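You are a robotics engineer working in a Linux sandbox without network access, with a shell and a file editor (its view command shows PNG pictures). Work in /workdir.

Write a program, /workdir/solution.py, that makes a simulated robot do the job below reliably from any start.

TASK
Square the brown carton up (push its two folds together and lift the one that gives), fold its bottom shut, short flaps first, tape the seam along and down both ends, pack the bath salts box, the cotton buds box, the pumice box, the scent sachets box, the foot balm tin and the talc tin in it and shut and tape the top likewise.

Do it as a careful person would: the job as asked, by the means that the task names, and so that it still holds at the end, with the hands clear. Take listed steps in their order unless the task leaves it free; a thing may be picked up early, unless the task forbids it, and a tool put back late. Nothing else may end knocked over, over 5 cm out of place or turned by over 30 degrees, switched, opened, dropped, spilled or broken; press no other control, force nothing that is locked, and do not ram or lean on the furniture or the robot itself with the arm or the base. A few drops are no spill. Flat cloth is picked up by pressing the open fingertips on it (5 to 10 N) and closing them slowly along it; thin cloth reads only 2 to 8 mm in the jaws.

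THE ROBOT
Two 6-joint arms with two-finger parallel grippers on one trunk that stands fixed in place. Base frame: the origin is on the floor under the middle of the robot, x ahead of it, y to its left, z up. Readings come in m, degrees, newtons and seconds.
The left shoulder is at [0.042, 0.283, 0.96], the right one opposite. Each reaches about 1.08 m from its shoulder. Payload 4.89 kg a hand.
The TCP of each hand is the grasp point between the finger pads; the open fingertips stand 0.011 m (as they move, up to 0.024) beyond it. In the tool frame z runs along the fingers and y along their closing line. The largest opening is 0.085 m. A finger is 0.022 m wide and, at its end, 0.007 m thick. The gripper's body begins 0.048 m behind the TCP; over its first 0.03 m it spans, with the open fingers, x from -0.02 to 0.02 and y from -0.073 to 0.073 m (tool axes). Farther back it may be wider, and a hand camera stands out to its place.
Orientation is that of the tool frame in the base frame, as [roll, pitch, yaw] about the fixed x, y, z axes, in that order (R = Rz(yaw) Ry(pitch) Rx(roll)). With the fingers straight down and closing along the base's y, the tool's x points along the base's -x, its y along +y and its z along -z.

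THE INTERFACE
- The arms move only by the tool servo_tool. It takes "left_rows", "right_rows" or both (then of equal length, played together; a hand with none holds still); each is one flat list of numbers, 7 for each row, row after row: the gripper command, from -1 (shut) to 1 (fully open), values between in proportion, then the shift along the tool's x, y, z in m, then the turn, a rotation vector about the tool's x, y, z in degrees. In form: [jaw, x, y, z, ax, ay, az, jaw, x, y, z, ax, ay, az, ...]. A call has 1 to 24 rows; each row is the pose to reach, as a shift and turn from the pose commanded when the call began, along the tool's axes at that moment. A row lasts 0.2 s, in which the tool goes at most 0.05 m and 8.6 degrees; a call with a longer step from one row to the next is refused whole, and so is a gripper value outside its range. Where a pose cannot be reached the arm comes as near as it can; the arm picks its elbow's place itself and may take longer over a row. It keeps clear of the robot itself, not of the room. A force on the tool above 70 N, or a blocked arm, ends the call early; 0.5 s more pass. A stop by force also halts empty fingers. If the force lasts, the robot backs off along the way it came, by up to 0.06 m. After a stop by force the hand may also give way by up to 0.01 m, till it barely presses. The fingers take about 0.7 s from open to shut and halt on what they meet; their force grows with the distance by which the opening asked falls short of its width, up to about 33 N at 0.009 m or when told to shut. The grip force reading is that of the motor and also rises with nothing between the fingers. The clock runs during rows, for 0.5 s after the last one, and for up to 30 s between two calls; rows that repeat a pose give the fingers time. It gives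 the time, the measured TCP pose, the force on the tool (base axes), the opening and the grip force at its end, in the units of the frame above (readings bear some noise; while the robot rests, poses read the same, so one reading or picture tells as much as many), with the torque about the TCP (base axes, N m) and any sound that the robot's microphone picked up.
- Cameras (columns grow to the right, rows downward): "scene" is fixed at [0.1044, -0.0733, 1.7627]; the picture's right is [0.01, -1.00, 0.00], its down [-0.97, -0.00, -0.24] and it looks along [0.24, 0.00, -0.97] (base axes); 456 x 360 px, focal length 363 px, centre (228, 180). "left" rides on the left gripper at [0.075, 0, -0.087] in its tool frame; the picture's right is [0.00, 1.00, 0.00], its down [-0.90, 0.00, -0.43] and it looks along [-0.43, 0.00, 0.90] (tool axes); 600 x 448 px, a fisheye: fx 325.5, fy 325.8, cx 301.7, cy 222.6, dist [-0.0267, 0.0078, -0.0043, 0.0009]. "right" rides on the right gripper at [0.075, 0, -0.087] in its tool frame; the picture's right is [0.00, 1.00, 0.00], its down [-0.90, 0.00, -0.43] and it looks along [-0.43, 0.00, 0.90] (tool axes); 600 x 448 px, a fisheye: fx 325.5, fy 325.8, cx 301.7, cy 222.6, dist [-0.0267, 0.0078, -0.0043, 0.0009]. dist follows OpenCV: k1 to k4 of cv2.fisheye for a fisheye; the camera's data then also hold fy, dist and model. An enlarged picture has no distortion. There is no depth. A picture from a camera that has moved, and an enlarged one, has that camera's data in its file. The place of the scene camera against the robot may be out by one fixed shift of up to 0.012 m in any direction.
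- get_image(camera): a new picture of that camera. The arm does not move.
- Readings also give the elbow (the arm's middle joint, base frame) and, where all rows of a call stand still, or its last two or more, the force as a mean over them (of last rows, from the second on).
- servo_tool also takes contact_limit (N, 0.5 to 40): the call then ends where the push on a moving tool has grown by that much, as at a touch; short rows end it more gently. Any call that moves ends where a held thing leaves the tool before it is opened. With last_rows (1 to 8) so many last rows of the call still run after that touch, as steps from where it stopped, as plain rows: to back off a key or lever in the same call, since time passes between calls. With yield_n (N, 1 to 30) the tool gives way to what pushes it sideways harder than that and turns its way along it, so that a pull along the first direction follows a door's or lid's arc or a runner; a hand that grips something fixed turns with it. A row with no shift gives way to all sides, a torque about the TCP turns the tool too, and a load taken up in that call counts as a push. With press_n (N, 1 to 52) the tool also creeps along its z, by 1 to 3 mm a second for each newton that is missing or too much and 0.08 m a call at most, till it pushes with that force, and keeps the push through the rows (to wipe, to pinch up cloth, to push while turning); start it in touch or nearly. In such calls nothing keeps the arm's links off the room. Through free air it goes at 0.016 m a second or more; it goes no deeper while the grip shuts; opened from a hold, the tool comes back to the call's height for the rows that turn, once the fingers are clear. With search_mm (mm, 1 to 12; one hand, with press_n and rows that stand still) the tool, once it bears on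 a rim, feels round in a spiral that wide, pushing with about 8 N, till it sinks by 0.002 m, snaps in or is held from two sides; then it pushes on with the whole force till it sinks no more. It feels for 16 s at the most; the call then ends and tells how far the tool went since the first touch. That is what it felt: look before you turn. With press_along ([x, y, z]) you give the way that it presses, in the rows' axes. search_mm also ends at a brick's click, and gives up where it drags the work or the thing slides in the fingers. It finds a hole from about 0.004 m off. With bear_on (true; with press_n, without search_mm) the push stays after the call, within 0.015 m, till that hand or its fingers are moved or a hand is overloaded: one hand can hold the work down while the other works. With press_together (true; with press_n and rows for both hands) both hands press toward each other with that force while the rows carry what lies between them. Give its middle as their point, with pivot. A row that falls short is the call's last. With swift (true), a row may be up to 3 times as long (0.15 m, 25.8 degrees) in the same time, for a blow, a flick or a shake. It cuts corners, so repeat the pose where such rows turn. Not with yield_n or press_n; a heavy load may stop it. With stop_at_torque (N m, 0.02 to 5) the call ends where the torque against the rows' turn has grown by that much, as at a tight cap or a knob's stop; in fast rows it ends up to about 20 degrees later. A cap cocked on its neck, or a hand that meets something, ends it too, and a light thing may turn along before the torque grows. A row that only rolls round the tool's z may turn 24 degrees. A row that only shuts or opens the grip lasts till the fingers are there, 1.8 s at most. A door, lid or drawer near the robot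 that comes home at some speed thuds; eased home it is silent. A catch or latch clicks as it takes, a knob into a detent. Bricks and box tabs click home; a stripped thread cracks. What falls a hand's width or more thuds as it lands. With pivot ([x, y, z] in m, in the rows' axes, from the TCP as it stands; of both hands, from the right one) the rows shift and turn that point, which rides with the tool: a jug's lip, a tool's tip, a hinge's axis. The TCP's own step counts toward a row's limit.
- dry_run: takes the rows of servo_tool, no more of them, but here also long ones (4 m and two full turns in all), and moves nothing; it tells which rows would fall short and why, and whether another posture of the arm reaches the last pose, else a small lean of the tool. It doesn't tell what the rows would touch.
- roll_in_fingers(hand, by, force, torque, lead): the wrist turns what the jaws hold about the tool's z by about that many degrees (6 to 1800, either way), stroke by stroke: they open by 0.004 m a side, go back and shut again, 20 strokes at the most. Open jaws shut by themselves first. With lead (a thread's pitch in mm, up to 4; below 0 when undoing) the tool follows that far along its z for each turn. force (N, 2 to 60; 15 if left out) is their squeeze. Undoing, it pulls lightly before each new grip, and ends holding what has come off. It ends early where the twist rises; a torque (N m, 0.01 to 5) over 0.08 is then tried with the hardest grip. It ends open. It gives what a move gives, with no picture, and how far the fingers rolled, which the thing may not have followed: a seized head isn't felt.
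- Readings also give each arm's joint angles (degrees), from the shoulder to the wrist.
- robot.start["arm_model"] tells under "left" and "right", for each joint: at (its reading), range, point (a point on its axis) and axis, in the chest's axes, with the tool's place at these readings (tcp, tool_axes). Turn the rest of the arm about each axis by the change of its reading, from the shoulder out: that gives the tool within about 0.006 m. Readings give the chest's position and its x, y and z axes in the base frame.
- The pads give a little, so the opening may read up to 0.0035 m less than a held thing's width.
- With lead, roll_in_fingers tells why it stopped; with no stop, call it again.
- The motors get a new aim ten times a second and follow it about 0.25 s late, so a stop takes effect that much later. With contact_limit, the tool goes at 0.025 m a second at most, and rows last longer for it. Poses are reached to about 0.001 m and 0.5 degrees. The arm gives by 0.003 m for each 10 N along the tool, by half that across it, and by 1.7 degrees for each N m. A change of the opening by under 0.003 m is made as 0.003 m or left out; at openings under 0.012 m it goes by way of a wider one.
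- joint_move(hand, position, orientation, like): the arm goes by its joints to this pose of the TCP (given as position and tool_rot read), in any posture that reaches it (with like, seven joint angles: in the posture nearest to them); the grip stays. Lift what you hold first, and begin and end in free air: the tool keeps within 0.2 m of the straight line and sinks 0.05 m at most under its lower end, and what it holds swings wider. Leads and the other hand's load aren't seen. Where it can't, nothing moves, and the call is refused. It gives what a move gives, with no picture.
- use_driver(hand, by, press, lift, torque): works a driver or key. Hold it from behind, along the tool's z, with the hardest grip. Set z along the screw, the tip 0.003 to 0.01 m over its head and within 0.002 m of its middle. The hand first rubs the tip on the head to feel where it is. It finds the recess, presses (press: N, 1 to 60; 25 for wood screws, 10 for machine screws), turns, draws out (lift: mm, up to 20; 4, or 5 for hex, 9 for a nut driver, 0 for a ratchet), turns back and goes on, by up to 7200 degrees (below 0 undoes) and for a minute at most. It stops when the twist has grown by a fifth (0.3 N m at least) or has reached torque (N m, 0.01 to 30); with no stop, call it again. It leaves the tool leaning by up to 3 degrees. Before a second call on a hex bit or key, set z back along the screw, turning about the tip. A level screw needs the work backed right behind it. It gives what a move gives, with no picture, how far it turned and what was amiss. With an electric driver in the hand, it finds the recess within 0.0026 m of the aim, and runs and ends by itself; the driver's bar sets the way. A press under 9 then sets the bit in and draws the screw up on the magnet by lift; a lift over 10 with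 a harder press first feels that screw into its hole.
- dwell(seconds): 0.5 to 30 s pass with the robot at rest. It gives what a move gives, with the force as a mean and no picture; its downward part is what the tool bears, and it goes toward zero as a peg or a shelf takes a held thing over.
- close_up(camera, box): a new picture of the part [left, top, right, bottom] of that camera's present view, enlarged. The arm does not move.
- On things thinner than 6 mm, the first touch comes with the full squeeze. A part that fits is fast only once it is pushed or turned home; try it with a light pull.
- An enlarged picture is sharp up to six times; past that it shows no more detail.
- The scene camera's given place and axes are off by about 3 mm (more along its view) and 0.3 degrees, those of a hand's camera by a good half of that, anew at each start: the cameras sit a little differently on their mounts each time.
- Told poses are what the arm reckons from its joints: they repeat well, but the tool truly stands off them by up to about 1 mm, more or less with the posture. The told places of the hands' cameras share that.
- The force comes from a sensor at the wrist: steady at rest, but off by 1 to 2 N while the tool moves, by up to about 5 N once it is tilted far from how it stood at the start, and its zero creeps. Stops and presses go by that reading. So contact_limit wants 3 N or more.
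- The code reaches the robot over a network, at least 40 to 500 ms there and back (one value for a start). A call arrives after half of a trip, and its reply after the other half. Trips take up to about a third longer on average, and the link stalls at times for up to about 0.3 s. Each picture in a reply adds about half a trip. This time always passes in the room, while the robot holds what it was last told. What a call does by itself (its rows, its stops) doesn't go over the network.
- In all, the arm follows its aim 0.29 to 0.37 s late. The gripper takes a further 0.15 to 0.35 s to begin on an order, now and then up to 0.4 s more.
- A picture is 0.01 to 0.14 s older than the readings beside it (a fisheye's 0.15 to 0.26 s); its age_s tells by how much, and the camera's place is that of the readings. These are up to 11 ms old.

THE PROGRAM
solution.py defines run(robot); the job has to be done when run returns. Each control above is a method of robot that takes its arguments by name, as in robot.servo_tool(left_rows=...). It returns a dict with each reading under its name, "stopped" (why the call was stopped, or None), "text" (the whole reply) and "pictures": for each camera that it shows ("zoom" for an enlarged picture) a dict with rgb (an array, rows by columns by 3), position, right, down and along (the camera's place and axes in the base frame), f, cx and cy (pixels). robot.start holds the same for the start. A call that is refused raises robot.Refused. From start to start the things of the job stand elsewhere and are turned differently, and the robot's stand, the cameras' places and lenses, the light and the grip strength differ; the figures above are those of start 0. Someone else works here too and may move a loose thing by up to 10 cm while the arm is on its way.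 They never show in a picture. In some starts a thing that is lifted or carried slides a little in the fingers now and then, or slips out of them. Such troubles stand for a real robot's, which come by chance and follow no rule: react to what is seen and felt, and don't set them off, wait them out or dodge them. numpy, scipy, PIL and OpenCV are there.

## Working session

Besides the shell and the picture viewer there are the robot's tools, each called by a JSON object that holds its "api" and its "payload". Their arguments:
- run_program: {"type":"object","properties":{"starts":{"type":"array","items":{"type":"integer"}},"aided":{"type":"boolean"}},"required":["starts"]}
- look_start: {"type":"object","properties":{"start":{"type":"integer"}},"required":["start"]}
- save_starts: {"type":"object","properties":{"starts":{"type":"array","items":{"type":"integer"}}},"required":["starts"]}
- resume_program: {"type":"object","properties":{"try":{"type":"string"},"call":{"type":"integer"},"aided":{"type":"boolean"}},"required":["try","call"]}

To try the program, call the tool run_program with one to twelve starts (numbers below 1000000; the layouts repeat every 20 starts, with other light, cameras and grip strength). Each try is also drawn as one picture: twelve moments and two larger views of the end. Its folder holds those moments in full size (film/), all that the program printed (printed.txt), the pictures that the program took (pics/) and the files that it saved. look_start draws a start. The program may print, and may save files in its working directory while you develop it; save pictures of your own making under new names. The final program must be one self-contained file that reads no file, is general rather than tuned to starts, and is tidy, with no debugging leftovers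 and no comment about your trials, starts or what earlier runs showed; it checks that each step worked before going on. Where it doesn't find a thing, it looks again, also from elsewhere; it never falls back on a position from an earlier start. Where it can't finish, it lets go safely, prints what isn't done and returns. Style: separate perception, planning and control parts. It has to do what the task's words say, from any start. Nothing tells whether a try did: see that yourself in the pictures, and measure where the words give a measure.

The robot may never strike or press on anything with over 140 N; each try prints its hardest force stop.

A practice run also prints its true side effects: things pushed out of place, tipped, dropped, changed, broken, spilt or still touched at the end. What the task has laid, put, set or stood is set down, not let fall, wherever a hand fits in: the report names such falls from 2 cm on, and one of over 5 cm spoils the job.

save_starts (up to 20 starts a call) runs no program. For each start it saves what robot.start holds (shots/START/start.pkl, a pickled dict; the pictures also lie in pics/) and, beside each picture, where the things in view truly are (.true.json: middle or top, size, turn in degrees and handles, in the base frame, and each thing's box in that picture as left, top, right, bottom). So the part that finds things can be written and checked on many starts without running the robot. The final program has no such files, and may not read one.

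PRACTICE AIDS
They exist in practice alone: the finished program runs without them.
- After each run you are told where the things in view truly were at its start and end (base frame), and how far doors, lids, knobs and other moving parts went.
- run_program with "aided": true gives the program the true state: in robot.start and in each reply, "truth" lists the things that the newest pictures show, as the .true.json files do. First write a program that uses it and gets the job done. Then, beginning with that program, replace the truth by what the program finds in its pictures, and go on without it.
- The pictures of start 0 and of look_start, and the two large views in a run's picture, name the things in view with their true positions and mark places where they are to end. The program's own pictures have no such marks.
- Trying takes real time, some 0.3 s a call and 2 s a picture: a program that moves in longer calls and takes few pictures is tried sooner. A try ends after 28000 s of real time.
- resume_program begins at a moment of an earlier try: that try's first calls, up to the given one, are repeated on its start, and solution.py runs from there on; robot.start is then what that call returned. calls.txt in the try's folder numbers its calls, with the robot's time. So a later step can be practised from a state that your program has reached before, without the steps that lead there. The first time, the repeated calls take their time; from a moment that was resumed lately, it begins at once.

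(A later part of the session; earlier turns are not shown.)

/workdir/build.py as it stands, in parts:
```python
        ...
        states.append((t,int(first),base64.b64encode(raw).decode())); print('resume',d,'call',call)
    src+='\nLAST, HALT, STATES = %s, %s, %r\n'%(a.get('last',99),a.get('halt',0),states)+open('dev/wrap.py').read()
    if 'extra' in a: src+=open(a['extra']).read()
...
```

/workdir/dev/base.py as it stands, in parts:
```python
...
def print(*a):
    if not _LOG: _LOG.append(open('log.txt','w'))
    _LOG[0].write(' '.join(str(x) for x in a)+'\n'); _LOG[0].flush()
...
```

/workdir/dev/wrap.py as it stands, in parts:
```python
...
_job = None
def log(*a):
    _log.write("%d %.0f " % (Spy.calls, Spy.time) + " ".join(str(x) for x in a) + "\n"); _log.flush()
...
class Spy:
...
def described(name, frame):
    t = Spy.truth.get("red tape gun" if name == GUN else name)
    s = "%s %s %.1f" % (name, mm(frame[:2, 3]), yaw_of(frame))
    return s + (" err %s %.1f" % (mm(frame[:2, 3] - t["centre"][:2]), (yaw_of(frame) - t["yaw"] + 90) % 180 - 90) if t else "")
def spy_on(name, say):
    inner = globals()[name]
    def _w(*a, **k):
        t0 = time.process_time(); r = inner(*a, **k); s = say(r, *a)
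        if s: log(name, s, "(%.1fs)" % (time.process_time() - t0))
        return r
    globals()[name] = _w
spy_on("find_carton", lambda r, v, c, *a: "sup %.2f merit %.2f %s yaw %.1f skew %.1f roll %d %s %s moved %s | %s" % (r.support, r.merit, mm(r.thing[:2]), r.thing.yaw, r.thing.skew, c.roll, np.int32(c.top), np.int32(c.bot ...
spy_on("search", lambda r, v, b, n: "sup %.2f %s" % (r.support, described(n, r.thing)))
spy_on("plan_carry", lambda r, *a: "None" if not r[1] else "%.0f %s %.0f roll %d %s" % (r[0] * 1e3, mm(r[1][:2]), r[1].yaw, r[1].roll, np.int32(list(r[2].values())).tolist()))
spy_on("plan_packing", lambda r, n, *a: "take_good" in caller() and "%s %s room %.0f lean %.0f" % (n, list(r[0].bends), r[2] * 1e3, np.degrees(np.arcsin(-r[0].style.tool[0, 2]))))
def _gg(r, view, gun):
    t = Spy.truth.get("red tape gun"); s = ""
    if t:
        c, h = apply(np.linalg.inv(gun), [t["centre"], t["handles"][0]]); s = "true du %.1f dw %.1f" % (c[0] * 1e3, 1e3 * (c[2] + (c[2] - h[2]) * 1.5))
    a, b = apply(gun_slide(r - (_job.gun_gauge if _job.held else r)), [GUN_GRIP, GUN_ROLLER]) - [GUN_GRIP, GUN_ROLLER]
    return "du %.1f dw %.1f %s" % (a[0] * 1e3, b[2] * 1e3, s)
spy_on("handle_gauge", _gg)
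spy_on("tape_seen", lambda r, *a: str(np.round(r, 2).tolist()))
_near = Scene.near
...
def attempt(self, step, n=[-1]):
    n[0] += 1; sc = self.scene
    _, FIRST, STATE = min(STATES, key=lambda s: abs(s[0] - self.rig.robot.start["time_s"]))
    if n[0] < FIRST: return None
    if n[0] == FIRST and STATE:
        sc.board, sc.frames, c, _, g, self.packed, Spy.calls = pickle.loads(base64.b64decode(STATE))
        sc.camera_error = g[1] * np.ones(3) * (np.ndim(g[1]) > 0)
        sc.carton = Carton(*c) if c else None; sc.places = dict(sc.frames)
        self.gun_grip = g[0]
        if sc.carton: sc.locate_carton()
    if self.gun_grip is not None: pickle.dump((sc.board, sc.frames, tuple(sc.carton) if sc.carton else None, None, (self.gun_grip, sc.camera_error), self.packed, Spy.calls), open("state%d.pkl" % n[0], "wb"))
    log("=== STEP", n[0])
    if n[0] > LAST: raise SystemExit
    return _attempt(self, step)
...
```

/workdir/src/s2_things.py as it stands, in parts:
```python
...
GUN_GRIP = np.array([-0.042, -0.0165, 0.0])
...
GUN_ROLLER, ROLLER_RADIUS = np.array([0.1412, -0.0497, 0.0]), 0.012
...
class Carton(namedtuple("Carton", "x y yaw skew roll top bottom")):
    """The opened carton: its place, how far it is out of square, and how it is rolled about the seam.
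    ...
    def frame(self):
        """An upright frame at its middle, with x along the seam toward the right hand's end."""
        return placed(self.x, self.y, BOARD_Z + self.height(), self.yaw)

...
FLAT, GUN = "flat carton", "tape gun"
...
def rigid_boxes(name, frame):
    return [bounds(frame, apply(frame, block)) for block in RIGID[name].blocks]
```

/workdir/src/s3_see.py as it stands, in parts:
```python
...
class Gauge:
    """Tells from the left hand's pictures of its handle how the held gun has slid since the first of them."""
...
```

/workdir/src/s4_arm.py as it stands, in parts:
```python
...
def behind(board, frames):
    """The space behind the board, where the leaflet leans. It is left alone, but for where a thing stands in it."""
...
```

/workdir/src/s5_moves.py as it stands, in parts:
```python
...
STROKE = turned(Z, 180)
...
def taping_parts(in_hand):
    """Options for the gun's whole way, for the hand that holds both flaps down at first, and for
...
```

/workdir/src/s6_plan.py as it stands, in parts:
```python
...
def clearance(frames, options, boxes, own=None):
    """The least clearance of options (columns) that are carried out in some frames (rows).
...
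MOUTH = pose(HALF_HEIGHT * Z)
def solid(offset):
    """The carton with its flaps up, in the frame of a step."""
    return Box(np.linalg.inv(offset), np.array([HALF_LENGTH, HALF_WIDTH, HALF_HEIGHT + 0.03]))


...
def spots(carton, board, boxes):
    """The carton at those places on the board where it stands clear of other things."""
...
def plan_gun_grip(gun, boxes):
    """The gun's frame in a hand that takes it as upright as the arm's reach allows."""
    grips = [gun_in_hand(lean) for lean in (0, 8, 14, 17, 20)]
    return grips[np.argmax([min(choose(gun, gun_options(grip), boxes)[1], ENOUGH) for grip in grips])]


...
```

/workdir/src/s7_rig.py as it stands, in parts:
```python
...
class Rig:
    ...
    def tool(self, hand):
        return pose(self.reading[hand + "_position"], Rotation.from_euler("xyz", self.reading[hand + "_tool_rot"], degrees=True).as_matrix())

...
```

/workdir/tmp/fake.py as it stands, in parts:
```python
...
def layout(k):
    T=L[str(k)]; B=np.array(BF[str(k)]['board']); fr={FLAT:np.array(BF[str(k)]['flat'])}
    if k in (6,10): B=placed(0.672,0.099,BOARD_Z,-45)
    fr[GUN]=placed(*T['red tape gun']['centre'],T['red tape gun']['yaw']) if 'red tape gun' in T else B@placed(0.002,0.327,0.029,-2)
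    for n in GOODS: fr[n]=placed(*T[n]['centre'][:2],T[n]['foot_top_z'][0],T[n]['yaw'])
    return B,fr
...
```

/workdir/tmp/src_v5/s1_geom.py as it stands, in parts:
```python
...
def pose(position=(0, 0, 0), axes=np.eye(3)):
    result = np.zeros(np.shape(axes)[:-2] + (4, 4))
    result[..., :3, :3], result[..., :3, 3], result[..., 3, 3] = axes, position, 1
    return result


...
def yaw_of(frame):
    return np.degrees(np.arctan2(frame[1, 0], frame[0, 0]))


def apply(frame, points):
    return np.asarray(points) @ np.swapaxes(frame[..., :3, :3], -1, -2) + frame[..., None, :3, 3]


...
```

```bash
cd /workdir && sed -n 1,330p src/s8_job.py
```

```text
# ======================================================================================
# Control: looking
# ======================================================================================

CARTON, TRIES = "carton", 3
MOVED = 0.014   # shift from which a thing counts as moved


class Scene:
    """What is known of the things, and the looking that keeps it up to date."""

    def __init__(self, rig):
        self.rig, self.board, self.carton = rig, None, None
        self.doubts = []        # the states in which the carton was before moves whose outcome is not yet seen
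        self.frames = {}        # of the rigid things that lie on the board
        self.places = {}        # where they lay at first
        self.camera_error = 0 * Z       # of the scene camera's place

    def boxes(self, *without):
        if self.board is None:
            return [Box(pose((0.8, 0, BOARD_Z)), np.array([0.6, 1.0, 0.28]))]
        boxes = [box for name, frame in self.frames.items() if name not in without for box in rigid_boxes(name, frame)]
        if self.carton and CARTON not in without:
            boxes += [carton.box() for carton in (self.carton, *self.doubts)]
        return behind(self.board, self.places.values()) + boxes

    def expect(self, carton):
        self.carton, self.doubts = carton, self.doubts + [self.carton]

    def view(self, camera):
        view = self.rig.view(camera, self.board)
        view.origin -= self.camera_error * (camera == "scene")
        return view

    def look(self, targets, distance, used, facing=None):
        """Pictures of a point for each hand, from directions that are not yet in used."""
        goals = dict.fromkeys(HANDS, PARKED)
        for hand, target in targets.items():
            other = HANDS[hand == "left"]
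            goals[hand], sight = viewpoint(hand, self.rig.joints(hand), target, facing[hand] if facing else Z, distance, used,
                                           self.boxes(), Arm(other, goals[other][None], MOST_OPEN))
            used.append(sight)
        self.rig.travel(goals, self.boxes(), dict.fromkeys(targets, MOST_OPEN))
        return [self.view(hand) for hand in targets]

    def survey(self):
        """Find the board and everything on it."""
        self.rig.play([{hand: moved(key, max(0.0, 1.12 - key.tool[2, 3]) * Z) for hand, key in self.rig.aim.items()}])
        self.rig.travel(dict.fromkeys(HANDS, PARKED), self.boxes())
        overview = self.rig.view("scene", None)
        flat = search_flat([overview], pose((0.6, 0.1, BOARD_Z)), (0.45, 0.65)).thing
        self.board = find_board([overview], flat).thing
        overview.balance(self.board)
        self.frames[FLAT] = flat
        views = self.scan([])
        self.board = find_rigid(views, BOARD_FACES, DARK, around(self.board, acrosses=(-0.08, -0.04, 0, 0.04, 0.08))).thing
        for name in RIGID:
            found = search(self.sifted(views, name), self.board, name)
            self.frames[name] = found.thing
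            if found.support < SURE:
                self.locate(name)
        self.places = dict(self.frames)
        error = flat[:3, 3] - self.frames[FLAT][:3, 3]
        self.camera_error = error * (np.linalg.norm(error) < 0.025)

    def scan(self, used):
        """Pictures of both halves of the board."""
        ends = {hand: apply(self.board, [0.27 * SIDE[hand] * Y])[0] for hand in HANDS}
        return self.look(ends, 0.42, used) + self.look(ends, 0.42, used)

    def inspect(self, name, frame, used):
        """Look closely for a rigid thing at a likely place. Gives the pictures, if it is found."""
        target = frame[:3, 3]
        if name == FLAT:
            views = self.look(dict.fromkeys(HANDS, target), 0.42, used)
        else:
            hand = "left" if apply(np.linalg.inv(self.board), [target])[0, 1] > 0 else "right"
            views = self.look({hand: target}, 0.36, used) + self.look({hand: target}, 0.36, used)
        found = self.seek(name, views, True)
        if found.support < SURE:
            return None
        self.frames[name] = giving_fold_ahead(views, found.thing) if name == FLAT else found.thing
        return views

    def locate(self, name):
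        """Find a rigid thing where it was last seen, or else anywhere on the board."""
        used = []
        for attempt in range(TRIES):
            likely = self.seek(name, self.scan(used), True).thing if attempt else self.frames[name]
            views = self.inspect(name, likely, used[-2:])
            if views:
                return self.review(views)
        raise Setback(f"the {name} is not to be seen")

    def sifted(self, views, name):
        """The pictures without the other things, which could hide this one or be taken for it."""
        faces = [apply(frame, block) for other, frame in self.frames.items() if other != name for block in RIGID[other].blocks]
        faces += [self.carton.faces()] if self.carton else []
        return [view.without(np.concatenate(faces)) for view in views] if name != FLAT else views

    def near(self, name, views):
        return find_rigid(self.sifted(views, name), RIGID[name].faces, RIGID[name].colour, [self.frames[name]])

    def seek(self, name, views, fallen=False):
        return max(self.near(name, views), search(self.sifted(views, name), self.board, name, fallen), key=lambda found: found.merit)

    def review(self, views):
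        """Have a close look at any thing that seems in some pictures to have been moved."""
        for name in [name for name in self.frames if name != FLAT]:
            near = self.near(name, views)
            found = self.seek(name, views) if near.merit < 0 else near
            if found.support > CERTAIN and found.merit > 0.15 and apart(self.frames[name], found.thing)[0] > MOVED:
                self.inspect(name, found.thing, [])

    def confirm(self, name, camera):
        """Check that a thing still lies there; a hand that hovers over it refines its place."""
        found = self.near(name, [self.view(camera)])
        if found.support < SURE or apart(self.frames[name], found.thing)[0] > MOVED:
            return False
        if camera in HANDS:
            self.frames[name] = found.thing
        return True

    def locate_carton(self):
        """Find the opened carton, which is as expected or else still as it was before. Gives the pictures."""
        used = []
        for wide in (False, True, True):
            views = self.look(dict.fromkeys(HANDS, self.carton.frame()[:3, 3]), 0.42 + 0.06 * wide, used)
            found = find_carton(views, self.carton, wide)
            found = max([found._replace(merit=found.merit + 0.3)] + [find_carton(views, carton, wide) for carton in self.doubts],
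                        key=lambda found: found.merit)
            if found.support > SURE:
                self.carton, self.doubts = found.thing, []
                self.review(views)
                return views
        raise Setback("the carton is not to be seen as it should be")

    def confirm_carton(self):
        """Check, with the hands about to touch it, that the carton still stands there."""
        found = find_carton([self.view(camera) for camera in ("scene", *HANDS)], self.carton)
        if found.support < SURE / 2 or apart(self.carton.frame(), found.thing.frame())[0] > MOVED:
            raise Setback("the carton has moved")

    def taped(self, views):
        """Whether the tape is seen on the seam and on both ends, in some pictures or in new ones."""
        mouth, used = self.carton.mouth(), []
        ends = {hand: -SIDE[hand] * mouth[:3, 0] for hand in HANDS}
        for _ in range(2):
            views = views + self.look({hand: mouth[:3, 3] + 0.07 * end for hand, end in ends.items()}, 0.34, used, ends)
            if min(tape_seen(views, self.carton)) > 0.8:
                return True
        return False


# ======================================================================================
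# Control: the job
# ======================================================================================

CLASP_FORCE, HOLD_FORCE, WALL_FORCE, TOP_FORCE, DRAG_FORCE = 15.0, 24.0, 5.0, 6.5, 7.0
AJAR = 48       # long flaps that were pressed shut and let go
Held = namedtuple("Held", "name hand put_back")


class Job:
    def __init__(self, robot):
        self.rig = Rig(robot)
        self.scene = Scene(self.rig)
        self.gun_grip = self.gauge = self.held = None
        self.gun_home = None    # where the gun belongs, till it is seen to be back there
        self.fallen = None      # what has slipped out of the fingers, till it is found and set right
        self.packed = []

    def run(self):
        scene = self.scene
        steps = [("find the things", self.survey), ("square the carton up", self.square),
                 ("turn its bottom up", lambda: self.turn(180, self.closing_steps())),
                 ("fold the bottom's short flaps", self.fold_short_flaps), ("fold the bottom's long flaps", self.fold_long_flaps),
                 ("tape the bottom", self.tape), ("put the tape gun back", self.restore_gun),
                 ("turn the carton upright", lambda: self.turn(0, [self.packing_step()] + self.closing_steps())),
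                 *[("pack the goods", self.pack_one)] * len(GOODS),
                 ("fold the top's short flaps", self.fold_short_flaps), ("fold the top's long flaps", self.fold_long_flaps),
                 ("tape the top", self.tape), ("put the tape gun back", self.restore_gun)]
        for index, (_, step) in enumerate(steps):
            trouble = self.attempt(step)
            if trouble:
                print(f"Stopped: {trouble}. Not done: " + "; ".join(dict(steps[index:])) + ".")
                print("Not packed: " + (", ".join(self.waiting()) or "nothing") + ".")
                break
        self.attempt(lambda: self.rig.travel(dict.fromkeys(HANDS, PARKED), scene.boxes()))

    def attempt(self, step):
        """Do a step, getting clear and looking anew after each setback. Gives the last trouble, if it failed."""
        trouble = None
        for _ in range(TRIES + 1):
            try:
                self.empty_hands()
                if trouble and self.scene.carton:
                    self.scene.locate_carton()
                if self.fallen:
                    self.set_right(self.fallen)
                return step()
            except (Setback, self.rig.robot.Refused) as setback:
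                trouble = str(setback)
                self.get_clear()
        return trouble

    def get_clear(self):
        """Take the hands off the work: first the one that holds something, while the other may keep the carton down."""
        rig = self.rig
        rig.settle(*HANDS)
        for hand in sorted(HANDS, key=lambda hand: rig.loads[hand] is None) * 3:
            balls = rig.arm(hand).balls[:, 17:]
            if min(box_gap(balls, self.scene.boxes()), level_room(balls)) < ENOUGH:
                shift = 0.08 * Z if rig.loads[hand] is not None else 0.05 * (Z - rig.tool(hand)[:3, 2])
                with suppress(Setback, rig.robot.Refused):
                    rig.back_off(hand, shift * rig.free_share(hand, shift))

    def empty_hands(self):
        """Put back what a hand holds; if it has slipped out, expect it under the hand."""
        held = self.held
        if held and self.rig.holds(held.hand):
            held.put_back()
        elif held:
            self.fallen = held.name
            self.scene.frames[held.name] = pose((*self.rig.tool(held.hand)[:2, 3], BOARD_Z)) @ RIGID[held.name].rests[0]
            self.let_go(MOST_OPEN)

    def set_right(self, name):
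        """Find a thing and, if it has fallen over, bring it to lie as it should."""
        self.fallen = name
        for _ in range(TRIES + 1):
            self.scene.locate(name)
            frame = self.scene.frames[name]
            if frame[2, 2] > 0.9:
                self.fallen = None
                return
            if frame[2, 2] < -0.9:
                self.upend_gun(frame)
            else:
                self.topple(name, frame)
        raise Setback(f"the {name} does not lie down as it should")

    def topple(self, name, frame):
        _, beside, push, leave = self.approach(self.pick_option(pose(), toppling_options(name, frame), without=[name]), pose())
        if self.rig.play(beside, step=0.01, touch=6) or self.rig.play(push, step=0.005, touch=12):
            raise Setback(f"something is in the way at the {name}")
        self.rig.play(leave)

    def upend_gun(self, frame):
        _, at, tip, leave = self.approach(self.pick_option(frame, upending_options(), without=[GUN]), frame)
        self.grasp_handle(at)
        self.rig.play(tip)
        self.rig.grip("left", leave[0]["left"].opening)
        self.rig.play(leave, step=0.015)

    # ---- Common moves

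    def pick_option(self, frame, options, own=None, without=()):
        option, room = choose(frame, options, self.scene.boxes(CARTON, *without), own)
        if room <= 0:
            raise Setback("the arms have no room")
        return option

    def approach(self, option, frame):
        """Travel to an option's first row, with an idle hand out of the way. Gives its phases in the base frame."""
        openings = {hand: key.opening for hand, key in option.phases[0][0].items()}
        self.rig.travel({**dict.fromkeys(HANDS, PARKED), **first_joints(option, frame)}, self.scene.boxes(), openings, self.scene.board)
        return [within(frame, phase) for phase in option.phases]

    def come_beside(self, rows):
        if self.rig.play(rows, step=0.005, rest=2, touch=8):
            raise Setback("something is in the way beside the carton")
        self.scene.confirm_carton()

    def forces(self):
        return {hand: self.rig.force(hand) for hand in HANDS}

    def squeeze(self, free):
        """How hard the hands push toward each other, given what they read in free air."""
        inward = unit(self.rig.tool("right")[:3, 3] - self.rig.tool("left")[:3, 3])
        return np.mean([SIDE[hand] * (free[hand] - self.rig.force(hand)) @ inward for hand in HANDS])

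    def take_up(self, name, hand, load, put_back):
        del self.scene.frames[name]
        self.held = Held(name, hand, put_back)
        self.rig.loads[hand], self.rig.on_edge = load, name == GUN

    def let_go(self, opening):
        hand, self.held = self.held.hand, None
        self.rig.loads[hand], self.rig.on_edge = None, False
        self.rig.grip(hand, opening)

    def put_down(self, opening, rise):
        """Lower what is held till it is felt to stand, let go and rise."""
        rig, hand = self.rig, self.held.hand
        rig.play([{hand: moved(rig.aim[hand], -2 * HOVER * Z)}], step=0.002, touch=3.5)
        self.let_go(opening)
        rig.play([{hand: moved(rig.aim[hand], rise * Z)}], step=0.02)

    # ---- What the coming steps need

    def deepest_fold(self):
        """How far the short flaps can be bent in, so that they spring back no more than need be."""
        return 112 if self.packed else 142

    def closing_steps(self):
        boxes = self.scene.boxes(CARTON, *(GOODS if self.scene.carton.bottom[1] else ()))
        return [Step(MOUTH, [[short_flaps_option(0, self.deepest_fold())]], boxes), Step(MOUTH, [LONG_FLAPS_OPTIONS], boxes),
                Step(MOUTH @ STROKE, taping_parts(self.gun_grip), boxes)]

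    def waiting(self):
        return [name for name in GOODS if name not in self.packed]

    def packing_step(self):
        waiting = self.waiting()
        elbow_room = [Box(box.frame, box.half + (0.08, 0.08, 0)) for name in waiting for box in rigid_boxes(name, self.scene.frames[name])]
        parts = [place_options(name, "right", self.packed + waiting[:index]) for index, name in enumerate(waiting)]
        return Step(pose(), parts, self.scene.boxes(CARTON) + elbow_room)

    def turning_step(self, carton, sense):
        end = carton._replace(roll=carton.roll + sense)
        parts = [[carry_option(carton, end, {hand: style}) for style in clasp_styles(carton, sense, hand)] for hand in HANDS]
        return Step(np.linalg.inv(carton.frame()), parts, self.scene.boxes(CARTON))

    def make_way(self, steps):
        """Shift the carton if the first of the coming steps lacks room where it stands."""
        carton, scene = self.scene.carton, self.scene
        room = step_room([carton], steps[0])[0]
        if room < ENOUGH:
            _, place, styles = plan_carry(carton, carton, steps, scene.board, scene.boxes(CARTON), max(0.0, room + 0.003))
```

```bash
cd /workdir && sed -n 331,700p src/s8_job.py; cat tmp/fake.py tmp/P.py fk.sh
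```

```text
            if place:
                self.carry(place, styles)

    # ---- The steps

    def survey(self):
        self.scene.survey()
        self.gun_grip = plan_gun_grip(self.scene.frames[GUN], self.scene.boxes(GUN))

    def square(self):
        rig, scene = self.rig, self.scene
        if scene.carton:
            return
        for _ in range(TRIES):
            scene.locate(FLAT)
            flat = scene.frames[FLAT]
            gives_left = (np.linalg.inv(scene.board) @ flat)[1, 0] > 0
            option = squaring_option(HANDS if gives_left else HANDS[::-1])
            shift = plan_drag(flat, option, scene.board, scene.boxes(FLAT))
            if np.abs(shift).max() < 0.005 or choose(flat, [option], scene.boxes(FLAT))[1] >= ENOUGH:
                break
            self.drag(shift)
        else:
            scene.locate(FLAT)
            flat = scene.frames[FLAT]
        _, beside, push, lift, lower, leave = self.approach(self.pick_option(flat, [option], without=[FLAT]), flat)
        if rig.play(beside, step=0.005, rest=2, touch=6) or not scene.confirm(FLAT, "scene"):
            raise Setback("the flat carton has moved")
        free = self.forces()
        rig.play(push, step=0.005, rest=2)
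        if self.squeeze(free) < 3:
            raise Setback("the folds are not between the hands")
        rig.play(lift + lower)
        middle = apply(flat, [0.047 * X])[0]
        scene.carton = Carton(*middle[:2], yaw_of(flat) + 180 * gives_left, 22, -90 if gives_left else 90, (0, 0), (0, 0))
        del scene.frames[FLAT]
        rig.play(leave, step=0.012)
        try:
            scene.locate_carton()
        except Setback:
            scene.carton, scene.frames[FLAT] = None, flat
            raise

    def drag(self, shift):
        rig, flat = self.rig, self.scene.frames[FLAT]
        option = self.pick_option(flat, drag_options(shift), without=[FLAT])
        self.approach(option, flat)
        hand, = option.bends
        free, touch = rig.force(hand), within(flat, option.phases[1])[0]
        rig.play([raised(touch, 0.008)], step=0.015)
        if not rig.play([raised(touch, -0.008)], step=0.002, touch=4):
            raise Setback("the flat carton is not felt")
        rig.bear(hand, DRAG_FORCE + free[2])
        rig.play([{hand: moved(rig.aim[hand], flat[:3, :3] @ shift)}], step=0.006, rest=1)
        self.scene.frames[FLAT] = flat @ pose(shift)
        rig.back_off(hand, 0.04 * Z)

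    def turn(self, roll, steps):
        """Roll the carton about its seam, a quarter at a time, toward a place that suits the coming steps."""
        scene = self.scene
        for _ in range(4):
            carton = scene.carton
            missing = (roll - carton.roll) % 360
            if not missing:
                return
            senses, plans = {90: (90,), 180: (90, -90), 270: (-90,)}[missing], []
            for sense in senses:
                end = carton._replace(roll=carton.roll + sense)
                coming = [self.turning_step(end, sense)] if missing == 180 else steps
                plans.append(plan_carry(carton, end, coming, scene.board, scene.boxes(CARTON)))
            _, place, styles = max(plans, key=lambda plan: plan[0])
            if place:
                self.carry(place, styles)
            else:
                self.make_way([self.turning_step(carton, senses[0])])
        raise Setback("there is no room to turn the carton, or it does not stay turned")

    def carry(self, end, styles):
        rig, scene, start = self.rig, self.scene, self.scene.carton
        count = int(max(abs(end.roll - start.roll) / 5, *np.divide(apart(start.frame(), end.frame()), (0.012, 4)))) + 1
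        self.come_beside(self.approach(carry_option(start, end, styles), pose())[1])
        free, squeeze = self.forces(), 0.002
        for _ in range(7):
            _, _, hold, carry, lower, let_go, leave = carry_option(start, end, styles, squeeze, count).phases
            rig.play(hold, step=0.005, rest=2)
            missing = CLASP_FORCE - self.squeeze(free)
            if abs(missing) < 3:
                break
            squeeze += 0.0002 * missing
        else:
            raise Setback("the carton is not between the hands")
        scene.expect(end)
        rig.play(carry)
        rig.play(lower, step=0.002)
        rig.play(let_go, step=0.006)
        rig.play(leave)
        scene.locate_carton()

    def fold_short_flaps(self):
        rig, scene = self.rig, self.scene
        self.make_way(self.closing_steps())
        carton, deepest = scene.carton, self.deepest_fold()
        option = short_flaps_option(-carton.skew if carton.roll % 360 else carton.skew, deepest)
        _, beside, fold, leave = self.approach(self.pick_option(carton.mouth(), [option]), carton.mouth())
        self.come_beside(beside)
        if rig.play(fold, touch=30):
            raise Setback("the short flaps jam")
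        scene.expect(carton.folded(deepest * SPRING_BACK, 0)._replace(skew=0))
        rig.play(leave)
        scene.locate_carton()
        if not scene.carton.upper()[0]:
            raise Setback("the short flaps stand up again")

    def fold_long_flaps(self):
        rig, scene = self.rig, self.scene
        self.make_way(self.closing_steps()[1:])
        carton = scene.carton
        option = self.pick_option(carton.mouth(), LONG_FLAPS_OPTIONS, solid(MOUTH))
        _, keep, pinch, fold, cross, push, let_go, press, _ = self.approach(option, carton.mouth())
        scene.confirm_carton()
        if rig.play(keep, step=0.012, touch=35):
            raise Setback("the short flaps do not go down")
        rig.play(pinch, rest=4)
        jammed = rig.play(fold, step=0.01, touch=30) or rig.play(cross, step=0.02, rest=2)
        keeper, = press[0]
        free = rig.force(keeper)
        if jammed or rig.play(push, step=0.01, touch=30) or rig.play(let_go, step=0.02) or rig.play(press, step=0.01, touch=35):
            raise Setback("the long flaps jam")
        rig.bear(keeper, HOLD_FORCE + free[2])
        scene.expect(carton.folded(85, AJAR))
        rig.back_off(keeper, 0.08 * Z)
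        scene.locate_carton()
        if not scene.carton.upper()[1]:
            raise Setback("the long flaps stand up again")

    def tape(self):
        scene = self.scene
        if scene.carton.upper()[1] < 90:
            self.find_gun()
            self.make_way(self.closing_steps()[2:])
            frame = scene.carton.mouth() @ STROKE
            _, holders, braces = taping_parts(self.gun_grip)
            holder, brace = (self.pick_option(frame, options, solid(MOUTH), [GUN]) for options in (holders, braces))
            self.take_gun()
            self.lay_strip(frame, holder, brace)
            self.empty_hands()
        views = scene.locate_carton()
        if scene.carton.upper()[1] < 90 or not scene.taped(views):
            scene.carton = scene.carton.folded(85, AJAR)
            raise Setback("the tape does not cover the seam and both ends")

    def find_gun(self):
        self.set_right(GUN)
        self.gun_grip = plan_gun_grip(self.scene.frames[GUN], self.scene.boxes(GUN))

    def grasp_handle(self, at):
        rig = self.rig
        rig.play([raised(at[0], 0.03)], step=0.02)
        if rig.play(at, step=0.005, touch=8):
            raise Setback("something is in the way at the gun's handle")
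        rig.grip("left", 0.0)
        if abs(rig.opening("left") - HANDLE_WIDTH) > 0.003:
            rig.grip("left", 0.055)
            raise Setback("the handle is not in the fingers")

    def take_gun(self):
        rig, scene = self.rig, self.scene
        option = self.pick_option(scene.frames[GUN], gun_options(self.gun_grip), without=[GUN])
        self.approach(option, scene.frames[GUN])
        if not scene.confirm(GUN, "left"):
            raise Setback("the gun has moved")
        place = scene.frames[GUN]
        _, at, tip, lifted = (within(place, phase) for phase in option.phases)
        self.grasp_handle(at)
        view = View(rig.picture("left"))
        self.gauge = Gauge(view, rig.tool("left") @ self.gun_grip)
        if self.gauge.slide(view)[0, 3] > MOVED:
            rig.grip("left", 0.055)
            raise Setback("the gun has moved")
        self.gun_home = place if self.gun_home is None else self.gun_home
        self.take_up(GUN, "left", option.load, lambda: self.put_gun_down(self.gun_home, place))
        rig.play(tip)
        rig.play(lifted, step=0.015)

    def gun_as_held(self):
        """The gun's frame in the hand, with any slide since it was taken."""
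        return self.gun_grip @ self.gauge.slide(View(self.rig.picture("left")))

    def put_gun_down(self, *places):
        """Lay the gun at the first of some places that the arm has room for."""
        rig, scene = self.rig, self.scene
        ways = [(place, *choose(place, gun_options(grip), scene.boxes())) for grip in (self.gun_as_held(), self.gun_grip) for place in places]
        place, option, _ = max(ways, key=lambda way: min(way[2], 0.001))
        _, _, tip, lifted = option.phases
        tip = within(place, [raised(row, 0.003) for row in tip[::-1]])
        self.approach(option._replace(phases=[lifted]), place)
        rig.play(tip[:1], step=0.015)
        rig.play(tip)
        self.put_down(0.055, 0.07)
        scene.frames[GUN] = place

    def restore_gun(self):
        """See that the gun lies where it was taken from."""
        for _ in range(TRIES):
            self.find_gun()
            if np.less(apart(self.gun_home, self.scene.frames[GUN]), (0.03, 18)).all():
                self.gun_home = None
                return
            self.take_gun()
            self.empty_hands()
        raise Setback("the gun does not come to lie in its place")

    def hold_down(self, frame, key):
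        """Bring the right hand down on the flaps and leave it pressing."""
        free = self.rig.force("right")
        if self.rig.play(within(frame, [{"right": key}]), step=0.012, touch=35):
            raise Setback("the flaps do not go down")
        self.rig.bear("right", HOLD_FORCE + free[2])

    def lay_strip(self, frame, holder, brace):
        """One strip, from low on the first end wall over the seam and down the other end wall."""
        rig, scene = self.rig, self.scene
        self.approach(holder, frame)
        roller = Roller(rig, frame, self.gun_as_held())
        if np.greater(apart(self.gun_grip, roller.in_hand), (0.02, 9)).any():
            raise Setback("the gun has slid too far in the fingers")
        scene.confirm_carton()
        self.hold_down(frame, holder.style)
        roller.land(FIRST_WALL[0], WALL_FORCE * X)
        roller.press(FIRST_WALL, WALL_FORCE * X)
        roller.go(FIRST_CORNER)
        roller.land(EARLY_SEAM[0], -TOP_FORCE * Z)
        roller.press(EARLY_SEAM, -TOP_FORCE * Z)
        rig.back_off("right", 0.06 * Z)
        ready, shut = moved(brace.style, 0.05 * Z), scene.carton.folded(90, 90)
        rig.travel({"right": inverse("right", frame @ ready.tool, brace.bends["right"])},
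                   scene.boxes(CARTON) + [shut.box()], {"right": ready.opening})
        self.hold_down(frame, brace.style)
        roller.press(LATE_SEAM, -TOP_FORCE * Z)
        roller.go(SECOND_CORNER[:1], rest=2)
        roller.in_hand = roller.in_hand @ pose(X * difference(roller.in_hand, self.gun_as_held())[0])
        roller.offset = roller.offset * X
        roller.go(SECOND_CORNER)
        roller.land(SECOND_WALL[0], -WALL_FORCE * X)
        roller.press(SECOND_WALL, -WALL_FORCE * X)
        roller.go(TEARING, touch=None)
        scene.expect(shut)
        rig.back_off("right", 0.05 * Z)

    def packing_plan(self, name):
        scene = self.scene
        return plan_packing(name, scene.frames[name], scene.carton, self.packed, scene.boxes(CARTON, name))

    def pack_one(self):
        """Pack the next good that the fingers have room to take."""
        rig, scene = self.rig, self.scene
        self.make_way([self.packing_step()])
        name = max(self.waiting(), key=lambda name: (min(self.packing_plan(name)[2], 0.004), abs(slot(name, self.packed).side)))
        place, between = self.take_good(name), not slot(name, self.packed).side
        hand, = place.bends
        ready, low, over, _ = (moved(row[hand], opening=rig.aim[hand].opening) for [row] in self.approach(place, scene.carton.frame()))
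        scene.confirm_carton()
        for shift in np.outer((0, 0.006, -0.006), scene.carton.frame()[:3, 0]):
            rig.play([{hand: moved(ready, shift + (rig.aim[hand].tool - ready.tool)[2, 3] * Z)}], step=0.005)
            rig.play([{hand: moved(low, shift)}], step=0.005, touch=5)
            short = (rig.aim[hand].tool - low.tool)[2, 3]
            if short < 0.005:
                break
            rig.back_off(hand, HOVER * Z)
        else:
            raise Setback(f"the {name} does not go down into the carton")
        rig.play([{hand: moved(over, shift * between + 3 * short * Z)}], step=0.003, touch=5)
        if not rig.holds(hand):
            raise Setback(f"the {name} has slipped out of the fingers")
        self.put_down(GOODS[name].size[1] + 0.008, (ready.tool - low.tool)[2, 3])
        self.packed.append(name)

    def take_good(self, name):
        """Pick a good up; gives the option for placing it."""
        rig, scene, (_, width, height) = self.rig, self.scene, GOODS[name].size
        for _ in range(TRIES):
            pick, place, room = self.packing_plan(name)
            if room <= 0:
                raise Setback(f"there is no room to take the {name}")
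            hand, = pick.bends
            self.approach(pick, scene.frames[name])
            if scene.confirm(name, hand):
                break
            self.set_right(name)
        else:
            raise Setback(f"the {name} does not stay in its place")
        home = scene.frames[name]
        ready, [at], _ = (within(home, phase) for phase in pick.phases)
        rig.play(ready + [raised(at, height)], step=0.02)
        if rig.play([at], step=0.005, touch=6):
            raise Setback(f"something is in the way at the {name}")
        rig.grip(hand, width - 0.004)
        if not rig.holds(hand):
            rig.grip(hand, at[hand].opening)
            raise Setback(f"the {name} is not in the fingers")

        def put_back():
            self.approach(pick, home)
            rig.play([{hand: moved(at[hand], HOVER * Z, rig.aim[hand].opening)}], step=0.005, touch=5)
            self.put_down(at[hand].opening, 0.07)
            scene.frames[name] = home

        self.take_up(name, hand, carried(np.linalg.inv(pick.style.tool), good_balls(name)), put_back)
        rig.play([{hand: moved(rig.aim[hand], 0.07 * Z)}], step=0.015)
        return place


def run(robot):
    Job(robot).run()
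"""Kinematics-only dry run of the job's planning with perfect perception."""
exec(open('tmp/pt.py').read())
import sys,traceback
BF=json.load(open('tmp/bf.json'))
def layout(k):
    T=L[str(k)]; B=np.array(BF[str(k)]['board']); fr={FLAT:np.array(BF[str(k)]['flat'])}
    if k in (6,10): B=placed(0.672,0.099,BOARD_Z,-45)
    fr[GUN]=placed(*T['red tape gun']['centre'],T['red tape gun']['yaw']) if 'red tape gun' in T else B@placed(0.002,0.327,0.029,-2)
    for n in GOODS: fr[n]=placed(*T[n]['centre'][:2],T[n]['foot_top_z'][0],T[n]['yaw'])
    return B,fr
class Fake:
    class Refused(Exception): pass
    def __init__(s,k):
        s.start=pickle.load(open(f'shots/{k}/start.pkl','rb')); s.t=0; s.calls=0
        s.q={h:np.delete(s.start[h+'_joint angles'],2) for h in HANDS}; s.T={h:pose(s.start[h+'_position'],Rotation.from_euler('xyz',s.start[h+'_tool_rot'],degrees=True).as_matrix()) for h in HANDS}; s.o=dict.fromkeys(HANDS,0.085); s.worst=1
    def servo_tool(s,**kw):
        rows={h:np.reshape(kw[h+'_rows'],(-1,7)) for h in HANDS if h+'_rows' in kw}; s.calls+=1
        for h,R in rows.items():
            assert len(R)<=24; T0=s.T[h]
            for r in R:
                T=T0@pose(r[1:4],Rotation.from_rotvec(r[4:],degrees=True).as_matrix()); d,a=apart(s.T[h],T); assert d<0.05 and a<8.6,(d,a); assert -1<=r[0]<=1
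                c=[inverse(h,T,b) for b in(1,-1)]; q=min(c,key=lambda q:np.nan_to_num(np.abs(q-s.q[h]).max(),nan=999))
                if not np.abs(q-s.q[h]).max()<40: print('   JUMP',h,s.q[h],q)
                if np.isfinite(q).all(): s.q[h]=q
                s.T[h]=T; s.o[h]=(r[0]+1)*0.0425
        s.t+=0.2*len(R)+0.8
        r=dict(stopped=None,text='')
        for h in HANDS:
            r.update({h+'_position':s.T[h][:3,3],h+'_tool_rot':Rotation.from_matrix(s.T[h][:3,:3]).as_euler('xyz',degrees=True),h+'_joint angles':np.insert(s.q[h],2,0),h+'_opening':max(s.o[h],HANDLE_WIDTH if h=='left' else 0),h+'_ft_force':[0,0,0]})
        return r
def dry(k,verbose=True):
    B,fr=layout(k); fake=Fake(k); job=Job(fake); sc=job.scene; rig=job.rig; T0=time.time()
    def say(*a):
        if verbose: print('  %5.0f %4.0f'%(fake.t,time.time()-T0),*a,flush=True)
    rig.view=lambda *a:None
    def survey():
        rig.play([{hand: moved(key, max(0.0, 1.12 - key.tool[2, 3]) * Z) for hand, key in rig.aim.items()}]); rig.travel(dict.fromkeys(HANDS,PARKED),sc.boxes()); sc.board=B; sc.frames[FLAT]=fr[FLAT]
        ends,used={hand: apply(B,[0.27*SIDE[hand]*Y])[0] for hand in HANDS},[]; sc.look(ends,0.42,used); sc.look(ends,0.42,used); sc.frames.update(fr); sc.places=dict(fr)
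    sc.survey=survey
    sc.locate=lambda n:sc.look(dict.fromkeys(HANDS if n==FLAT else ['left' if n==GUN else 'right'],sc.frames[n][:3,3]),0.4,[])
    sc.confirm=lambda *a:True; sc.confirm_carton=sc.near=lambda *a:None
    def lc(): sc.look(dict.fromkeys(HANDS,sc.carton.frame()[:3,3]),0.42,[]); sc.doubts=[]; return []
    sc.locate_carton=lc; sc.view=lambda c:None
    job.squeeze=lambda f:15; rig.gauge_gun=lambda g:np.zeros(5); rig.holds=lambda h:True; globals()['tape_seen']=lambda *a:[1]
    Roller.press=lambda s,places,push:s.go(places,push)
    play=rig.play
    def fplay(rows,step=ROW_SHIFT,rest=0,touch=None):
        play(rows,step,rest,touch); return touch==4
    rig.play=fplay
    rig.force=lambda h,c=[0]:np.zeros(3)
    carry=job.carry
    def fcarry(end,style):
        f=np.linalg.inv(B)@end.frame(); say('carry roll',end.roll,'to %.0f %.0f %.0f'%(f[0,3]*1e3,f[1,3]*1e3,yaw_of(f)),np.int32(list(style.values())).tolist(),'room %.0f'%(1e3*clearance([pose()],[carry_option(sc.carton,end,style)],sc.boxes(CARTON))[0,0])); carry(end,style)
    job.carry=fcarry
    drag=job.drag
    def fdrag(s): say('drag',s); drag(s)
    job.drag=fdrag
    po=job.pick_option
    def fpo(frame,options,own=None,without=()):
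        o,r=choose(frame,options,sc.boxes(CARTON,*without),own); say(sys._getframe(1).f_code.co_name,'room %.0f'%(r*1e3),options.index(o) if len(options)==1 else [i for i,x in enumerate(options) if x is o],o.bends); return po(frame,options,own,without)
    job.pick_option=fpo
    global plan_packing
    pp=plan_packing
    def fpp(name,*a):
        r=pp(name,*a); sys._getframe(2).f_code.co_name=='take_good' and say('pack',name,list(r[0].bends),'room %.0f'%(r[2]*1e3),'lean %.0f'%np.degrees(np.arcsin(-r[0].style.tool[0,2]))); return r
    plan_packing=fpp
    gc=job.get_clear
    def fgc(): say('SETBACK',traceback.format_exc().splitlines()[-1],[f.name for f in traceback.extract_tb(sys.exc_info()[2])][1:]); gc()
    job.get_clear=fgc
    job.run(); plan_packing=pp
    print(k,'sim %.0f s, %d calls, cpu %.0f s; gun lean %.0f'%(fake.t,fake.calls,time.time()-T0,np.degrees(np.arccos(abs(job.gun_grip[2,2])))),flush=True)
if __name__=='__main__':
    for k in sys.argv[1:]: print('start',k); dry(int(k))
import glob
for f in sorted(glob.glob("/workdir/src/s[1-8]_*.py")): exec(compile(open(f).read(),f,"exec"))
import json,time
np.set_printoptions(precision=3,suppress=True,linewidth=170)
#!/bin/bash
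export OMP_NUM_THREADS=1 OPENBLAS_NUM_THREADS=1
timeout 570 python3 tmp/fake.py $1 > tmp/f1.txt 2>&1 &  timeout 570 python3 tmp/fake.py $2 > tmp/f2.txt 2>&1; wait
cat tmp/f1.txt tmp/f2.txt | grep -v "room 2[0-9]\|room 1[0-9]\|^  File\|^    [a-z~^]\| drag \[" | cut -c1-170 | head -${3:-100}
```

```bash
cd /workdir && cp -r src tmp/src_v6 && cat tmp/ed.py && python3 - <<'E'
import re
p='dev/wrap.py'; s=open(p).read()
a=s.index('def _gg(r, view, gun):'); b=s.index('spy_on("tape_seen"')
s=s[:a]+'''_slide = Gauge.slide
def slide(self, view):
    r = _slide(self, view); t = Spy.truth.get("red tape gun"); s = ""
    if t and t["call"] >= Spy.calls - 1:
        c, h = apply(np.linalg.inv(_job.rig.tool("left") @ _job.gun_grip), [t["centre"], t["handles"][0]]); s = "true du %.1f dw %.1f" % (c[0] * 1e3, 1e3 * (c[2] + (c[2] - h[2]) * 1.5))
    a, b = apply(r, [GUN_GRIP, GUN_ROLLER]) - [GUN_GRIP, GUN_ROLLER]
    log("gauge du %.1f dw %.1f %s" % (a[0] * 1e3, b[2] * 1e3, s))
    return r
Gauge.slide = slide
'''+s[b:]
s=s.replace('''spy_on("search", lambda r, v, b, n: "sup %.2f %s" % (r.support, described(n, r.thing)))''','''spy_on("search", lambda r, v, b, n, *a: "sup %.2f merit %.2f up %.2f %s" % (r.support, r.merit, r.thing[2, 2], described(n, r.thing)))''')
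s=s.replace('''        self.gun_grip = g[0]
''','''        self.gun_grip = g[0]; self.gun_home = g[2] if len(g) > 2 else None
        if len(g) > 3: sc.places = g[3]
''').replace("(self.gun_grip, sc.camera_error)","(self.gun_grip, sc.camera_error, self.gun_home, sc.places)")
open(p,'w').write(s)
p='tmp/fake.py'; s=open(p).read()
s=s.replace("rig.gauge_gun=lambda g:np.zeros(5);","rig.picture=lambda c:None; globals()['View']=lambda *a:None; globals()['Gauge']=lambda *a:type('G',(),{'slide':lambda s,v:pose()})();")
open(p,'w').write(s)
E
cat tmp/pt.py; ./fk.sh "0 1 2 3 4 5 6 7 8 9" "10 11 12 13 14 15 16 17 18 19" 150
```

```text
def sub(p,a,b,n=1):
    s=open(p).read(); assert s.count(a)>=1,(p,a); open(p,'w').write(s.replace(a,b) if n==0 else s.replace(a,b,n))
def cut(p,a,b,new):
    s=open(p).read(); i=s.index(a); j=s.index(b,i); open(p,'w').write(s[:i]+new+s[j:])
S1,S2,S3,S4,S5,S6,S7,S8=['/workdir/src/'+f for f in 's1_geom.py s2_things.py s3_see.py s4_arm.py s5_moves.py s6_plan.py s7_rig.py s8_job.py'.split()]
exec(open('tmp/P.py').read())
import pickle
L=json.load(open('tmp/layouts.json'))
def balls_of(r):
    out=[]
    for h in HANDS:
        a=Arm(h,np.delete(r[h+'_joint angles'],2),r[h+'_opening']); out+= [a.links,a.end]
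    return np.concatenate(out)
def draw(view,faces,im=None,col=(0,255,0)):
    if im is None: im=np.nan_to_num(view.rgb[:,:,::-1],nan=60).astype(np.uint8).copy()
    for poly in view.project(outline(faces).reshape(len(faces),-1,3)): cv2.polylines(im,[np.int32(np.clip(poly,-3000,3000)*16)],True,col,1,cv2.LINE_AA,4)
    return im
def loadpic(f):
    d=json.load(open(f[:-4]+'.json')); d['rgb']=cv2.imread(f)[:,:,::-1].copy(); return d
def err(frame,t,sym=180):
    return '%.0f,%.0f,%.1f'%((frame[0,3]-t['centre'][0])*1e3,(frame[1,3]-t['centre'][1])*1e3,(yaw_of(frame)-t['yaw']+sym/2)%sym-sym/2)
start 0
    446   37 pack pumice box ['left'] room 6 lean 36
0 sim 806 s, 266 calls, cpu 48 s; gun lean 0
start 1
1 sim 816 s, 274 calls, cpu 60 s; gun lean 0
start 2
2 sim 810 s, 264 calls, cpu 44 s; gun lean 0
start 3
    220   20 <genexpr> room 9 [0] {'left': -1, 'right': 1}
3 sim 874 s, 291 calls, cpu 55 s; gun lean 0
start 4
4 sim 875 s, 282 calls, cpu 66 s; gun lean 0
start 5
    455   41 pack pumice box ['right'] room 4 lean 36
    490   42 pack scent sachets box ['right'] room 4 lean -24
5 sim 833 s, 280 calls, cpu 59 s; gun lean 0
start 6
6 sim 846 s, 274 calls, cpu 46 s; gun lean 0
start 7
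     85    3 carry roll -180 to -30 -120 -60 [[60, 28, 1, 1], [90, 38, 1, -1]] room 4
    210   14 <genexpr> room -1 [62] {'left': -1, 'right': 1}
    210   14 SETBACK Setback: the arms have no room ['tape', '<genexpr>', 'fpo', 'pick_option']
    218   17 <genexpr> room -1 [62] {'left': -1, 'right': 1}
    218   17 SETBACK Setback: the arms have no room ['tape', '<genexpr>', 'fpo', 'pick_option']
    226   20 <genexpr> room -1 [62] {'left': -1, 'right': 1}
    226   20 SETBACK Setback: the arms have no room ['tape', '<genexpr>', 'fpo', 'pick_option']
    234   23 <genexpr> room -1 [62] {'left': -1, 'right': 1}
    234   23 SETBACK Setback: the arms have no room ['tape', '<genexpr>', 'fpo', 'pick_option']
Stopped: the arms have no room. Not done: tape the bottom; put the tape gun back; turn the carton upright; pack the goods; fold the top's short flaps; fold the top's long
Not packed: bath salts box, cotton buds box, pumice box, scent sachets box, foot balm tin, talc tin.
7 sim 239 s, 66 calls, cpu 23 s; gun lean 14
start 8
8 sim 850 s, 285 calls, cpu 59 s; gun lean 0
start 9
    220   17 <genexpr> room 4 [24] {'left': -1, 'right': 1}
    575   43 pack bath salts box ['right'] room 3 lean -24
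9 sim 864 s, 285 calls, cpu 61 s; gun lean 0
start 10
10 sim 802 s, 263 calls, cpu 45 s; gun lean 0
start 11
    346   43 pack cotton buds box ['right'] room 7 lean 24
    382   45 pack pumice box ['left'] room 4 lean -36
11 sim 804 s, 267 calls, cpu 60 s; gun lean 0
start 12
    609   44 pack cotton buds box ['right'] room 2 lean -24
12 sim 874 s, 289 calls, cpu 60 s; gun lean 0
start 13
    224   17 take_gun room 6 [0] {'left': 1}
    387   36 pack bath salts box ['left'] room 7 lean 24
    461   39 pack pumice box ['right'] room 9 lean 36
    729   51 take_gun room 6 [0] {'left': 1}
13 sim 859 s, 283 calls, cpu 57 s; gun lean 0
start 14
14 sim 817 s, 269 calls, cpu 50 s; gun lean 0
start 15
15 sim 870 s, 287 calls, cpu 63 s; gun lean 0
start 16
16 sim 849 s, 276 calls, cpu 67 s; gun lean 0
start 17
    354   31 carry roll 0 to 0 40 -110 [[-30, 28, 1, 1], [-60, 28, 1, 1]] room 6
    505   38 pack scent sachets box ['left'] room 7 lean -24
17 sim 835 s, 275 calls, cpu 45 s; gun lean 0
start 18
18 sim 855 s, 280 calls, cpu 55 s; gun lean 0
start 19
19 sim 825 s, 271 calls, cpu 49 s; gun lean 0
```

```bash
cd /workdir && cat > tmp/h7.py <<'E'
exec(open('tmp/fake.py').read().split("class Fake")[0])
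import itertools
for k in map(int,sys.argv[1:]):
    B,fr=layout(k); print(k,'board',B[:2,3],yaw_of(B))
    boxes=behind(B,fr.values())+[b for n,f in fr.items() if n!=FLAT for b in rigid_boxes(n,f)]
    grip=plan_gun_grip(fr[GUN],behind(B,fr.values())+[b for n,f in fr.items() if n not in(FLAT,GUN) for b in rigid_boxes(n,f)])
    print('lean',np.degrees(np.arccos(abs(grip[2,2]))))
    c=Carton(0,0,0,0,180,(0,0),(85,48))
    S=spots(c,B,boxes); print(len(S),'spots')
    parts=taping_parts(grip); off=MOUTH@STROKE
    F=np.array([s.frame()@off for s in S])
    R=[clearance(F,p,boxes,solid(off)) for p in parts]
    tot=np.minimum.reduce([r.max(-1) for r in R])
    for i in np.argsort(-tot)[:10]:
        f=np.linalg.inv(B)@S[i].frame(); print('%.0f %.0f %.0f'%(f[0,3]*1e3,f[1,3]*1e3,yaw_of(f)),[round(r[i].max()*1e3,1) for r in R],[r[i].argmax() for r in R])
E
python3 tmp/h7.py 7 9 2
```

```text
7 board [0.813 0.106] -45.38712098248455
lean 14.000000000000027
225 spots
-60 -120 -90 [np.float64(13.9), np.float64(-0.1), np.float64(13.9)] [np.int64(0), np.int64(88), np.int64(12)]
-30 -120 -70 [np.float64(25.0), np.float64(-0.3), np.float64(25.0)] [np.int64(0), np.int64(48), np.int64(24)]
-30 -80 -80 [np.float64(25.0), np.float64(-0.7), np.float64(25.0)] [np.int64(0), np.int64(76), np.int64(24)]
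-60 -120 -70 [np.float64(25.0), np.float64(-0.8), np.float64(25.0)] [np.int64(0), np.int64(24), np.int64(24)]
-60 -80 -90 [np.float64(4.7), np.float64(-1.0), np.float64(4.7)] [np.int64(0), np.int64(88), np.int64(12)]
-30 -120 -90 [np.float64(17.9), np.float64(-1.2), np.float64(17.9)] [np.int64(0), np.int64(24), np.int64(12)]
0 -80 -80 [np.float64(25.0), np.float64(-1.3), np.float64(25.0)] [np.int64(0), np.int64(26), np.int64(24)]
-90 -80 -90 [np.float64(7.0), np.float64(-1.4), np.float64(7.0)] [np.int64(0), np.int64(80), np.int64(12)]
0 -120 -80 [np.float64(25.0), np.float64(-1.8), np.float64(25.0)] [np.int64(0), np.int64(48), np.int64(24)]
-60 -120 -80 [np.float64(25.0), np.float64(-1.8), np.float64(25.0)] [np.int64(0), np.int64(26), np.int64(24)]
9 board [0.445 0.247] 0.09402318486966295
lean 0.0
191 spots
30 -40 -120 [np.float64(10.6), np.float64(3.9), np.float64(10.6)] [np.int64(0), np.int64(24), np.int64(0)]
0 -40 -120 [np.float64(3.3), np.float64(14.6), np.float64(3.3)] [np.int64(0), np.int64(2), np.int64(0)]
30 -40 -130 [np.float64(2.1), np.float64(25.0), np.float64(2.1)] [np.int64(0), np.int64(14), np.int64(0)]
30 0 -120 [np.float64(2.1), np.float64(7.0), np.float64(2.1)] [np.int64(0), np.int64(24), np.int64(0)]
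-30 -80 -130 [np.float64(-0.0), np.float64(25.0), np.float64(-0.0)] [np.int64(0), np.int64(14), np.int64(0)]
30 0 -110 [np.float64(8.8), np.float64(-0.1), np.float64(8.8)] [np.int64(0), np.int64(80), np.int64(12)]
30 40 -90 [np.float64(5.6), np.float64(-0.1), np.float64(5.6)] [np.int64(0), np.int64(80), np.int64(24)]
0 -40 -110 [np.float64(7.8), np.float64(-0.2), np.float64(7.8)] [np.int64(0), np.int64(88), np.int64(0)]
60 -40 -100 [np.float64(25.0), np.float64(-0.2), np.float64(25.0)] [np.int64(0), np.int64(72), np.int64(24)]
30 0 -90 [np.float64(12.1), np.float64(-0.2), np.float64(12.1)] [np.int64(0), np.int64(24), np.int64(24)]
2 board [0.672 0.099] -45.00000000000001
lean 0.0
212 spots
-90 -80 -90 [np.float64(25.0), np.float64(25.0), np.float64(25.0)] [np.int64(0), np.int64(14), np.int64(0)]
-60 -80 -90 [np.float64(25.0), np.float64(25.0), np.float64(25.0)] [np.int64(0), np.int64(52), np.int64(0)]
0 -80 -100 [np.float64(25.0), np.float64(25.0), np.float64(25.0)] [np.int64(0), np.int64(14), np.int64(0)]
30 -40 -100 [np.float64(25.0), np.float64(25.0), np.float64(25.0)] [np.int64(0), np.int64(38), np.int64(0)]
30 -80 -100 [np.float64(25.0), np.float64(25.0), np.float64(25.0)] [np.int64(0), np.int64(14), np.int64(0)]
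0 -40 -100 [np.float64(24.8), np.float64(25.0), np.float64(24.8)] [np.int64(0), np.int64(36), np.int64(0)]
-30 -80 -90 [np.float64(25.0), np.float64(24.2), np.float64(25.0)] [np.int64(0), np.int64(52), np.int64(0)]
-30 -80 -100 [np.float64(24.1), np.float64(25.0), np.float64(24.1)] [np.int64(0), np.int64(14), np.int64(0)]
-90 -40 -90 [np.float64(23.9), np.float64(21.4), np.float64(23.9)] [np.int64(0), np.int64(38), np.int64(0)]
0 0 -100 [np.float64(21.3), np.float64(22.3), np.float64(21.3)] [np.int64(0), np.int64(2), np.int64(0)]
```

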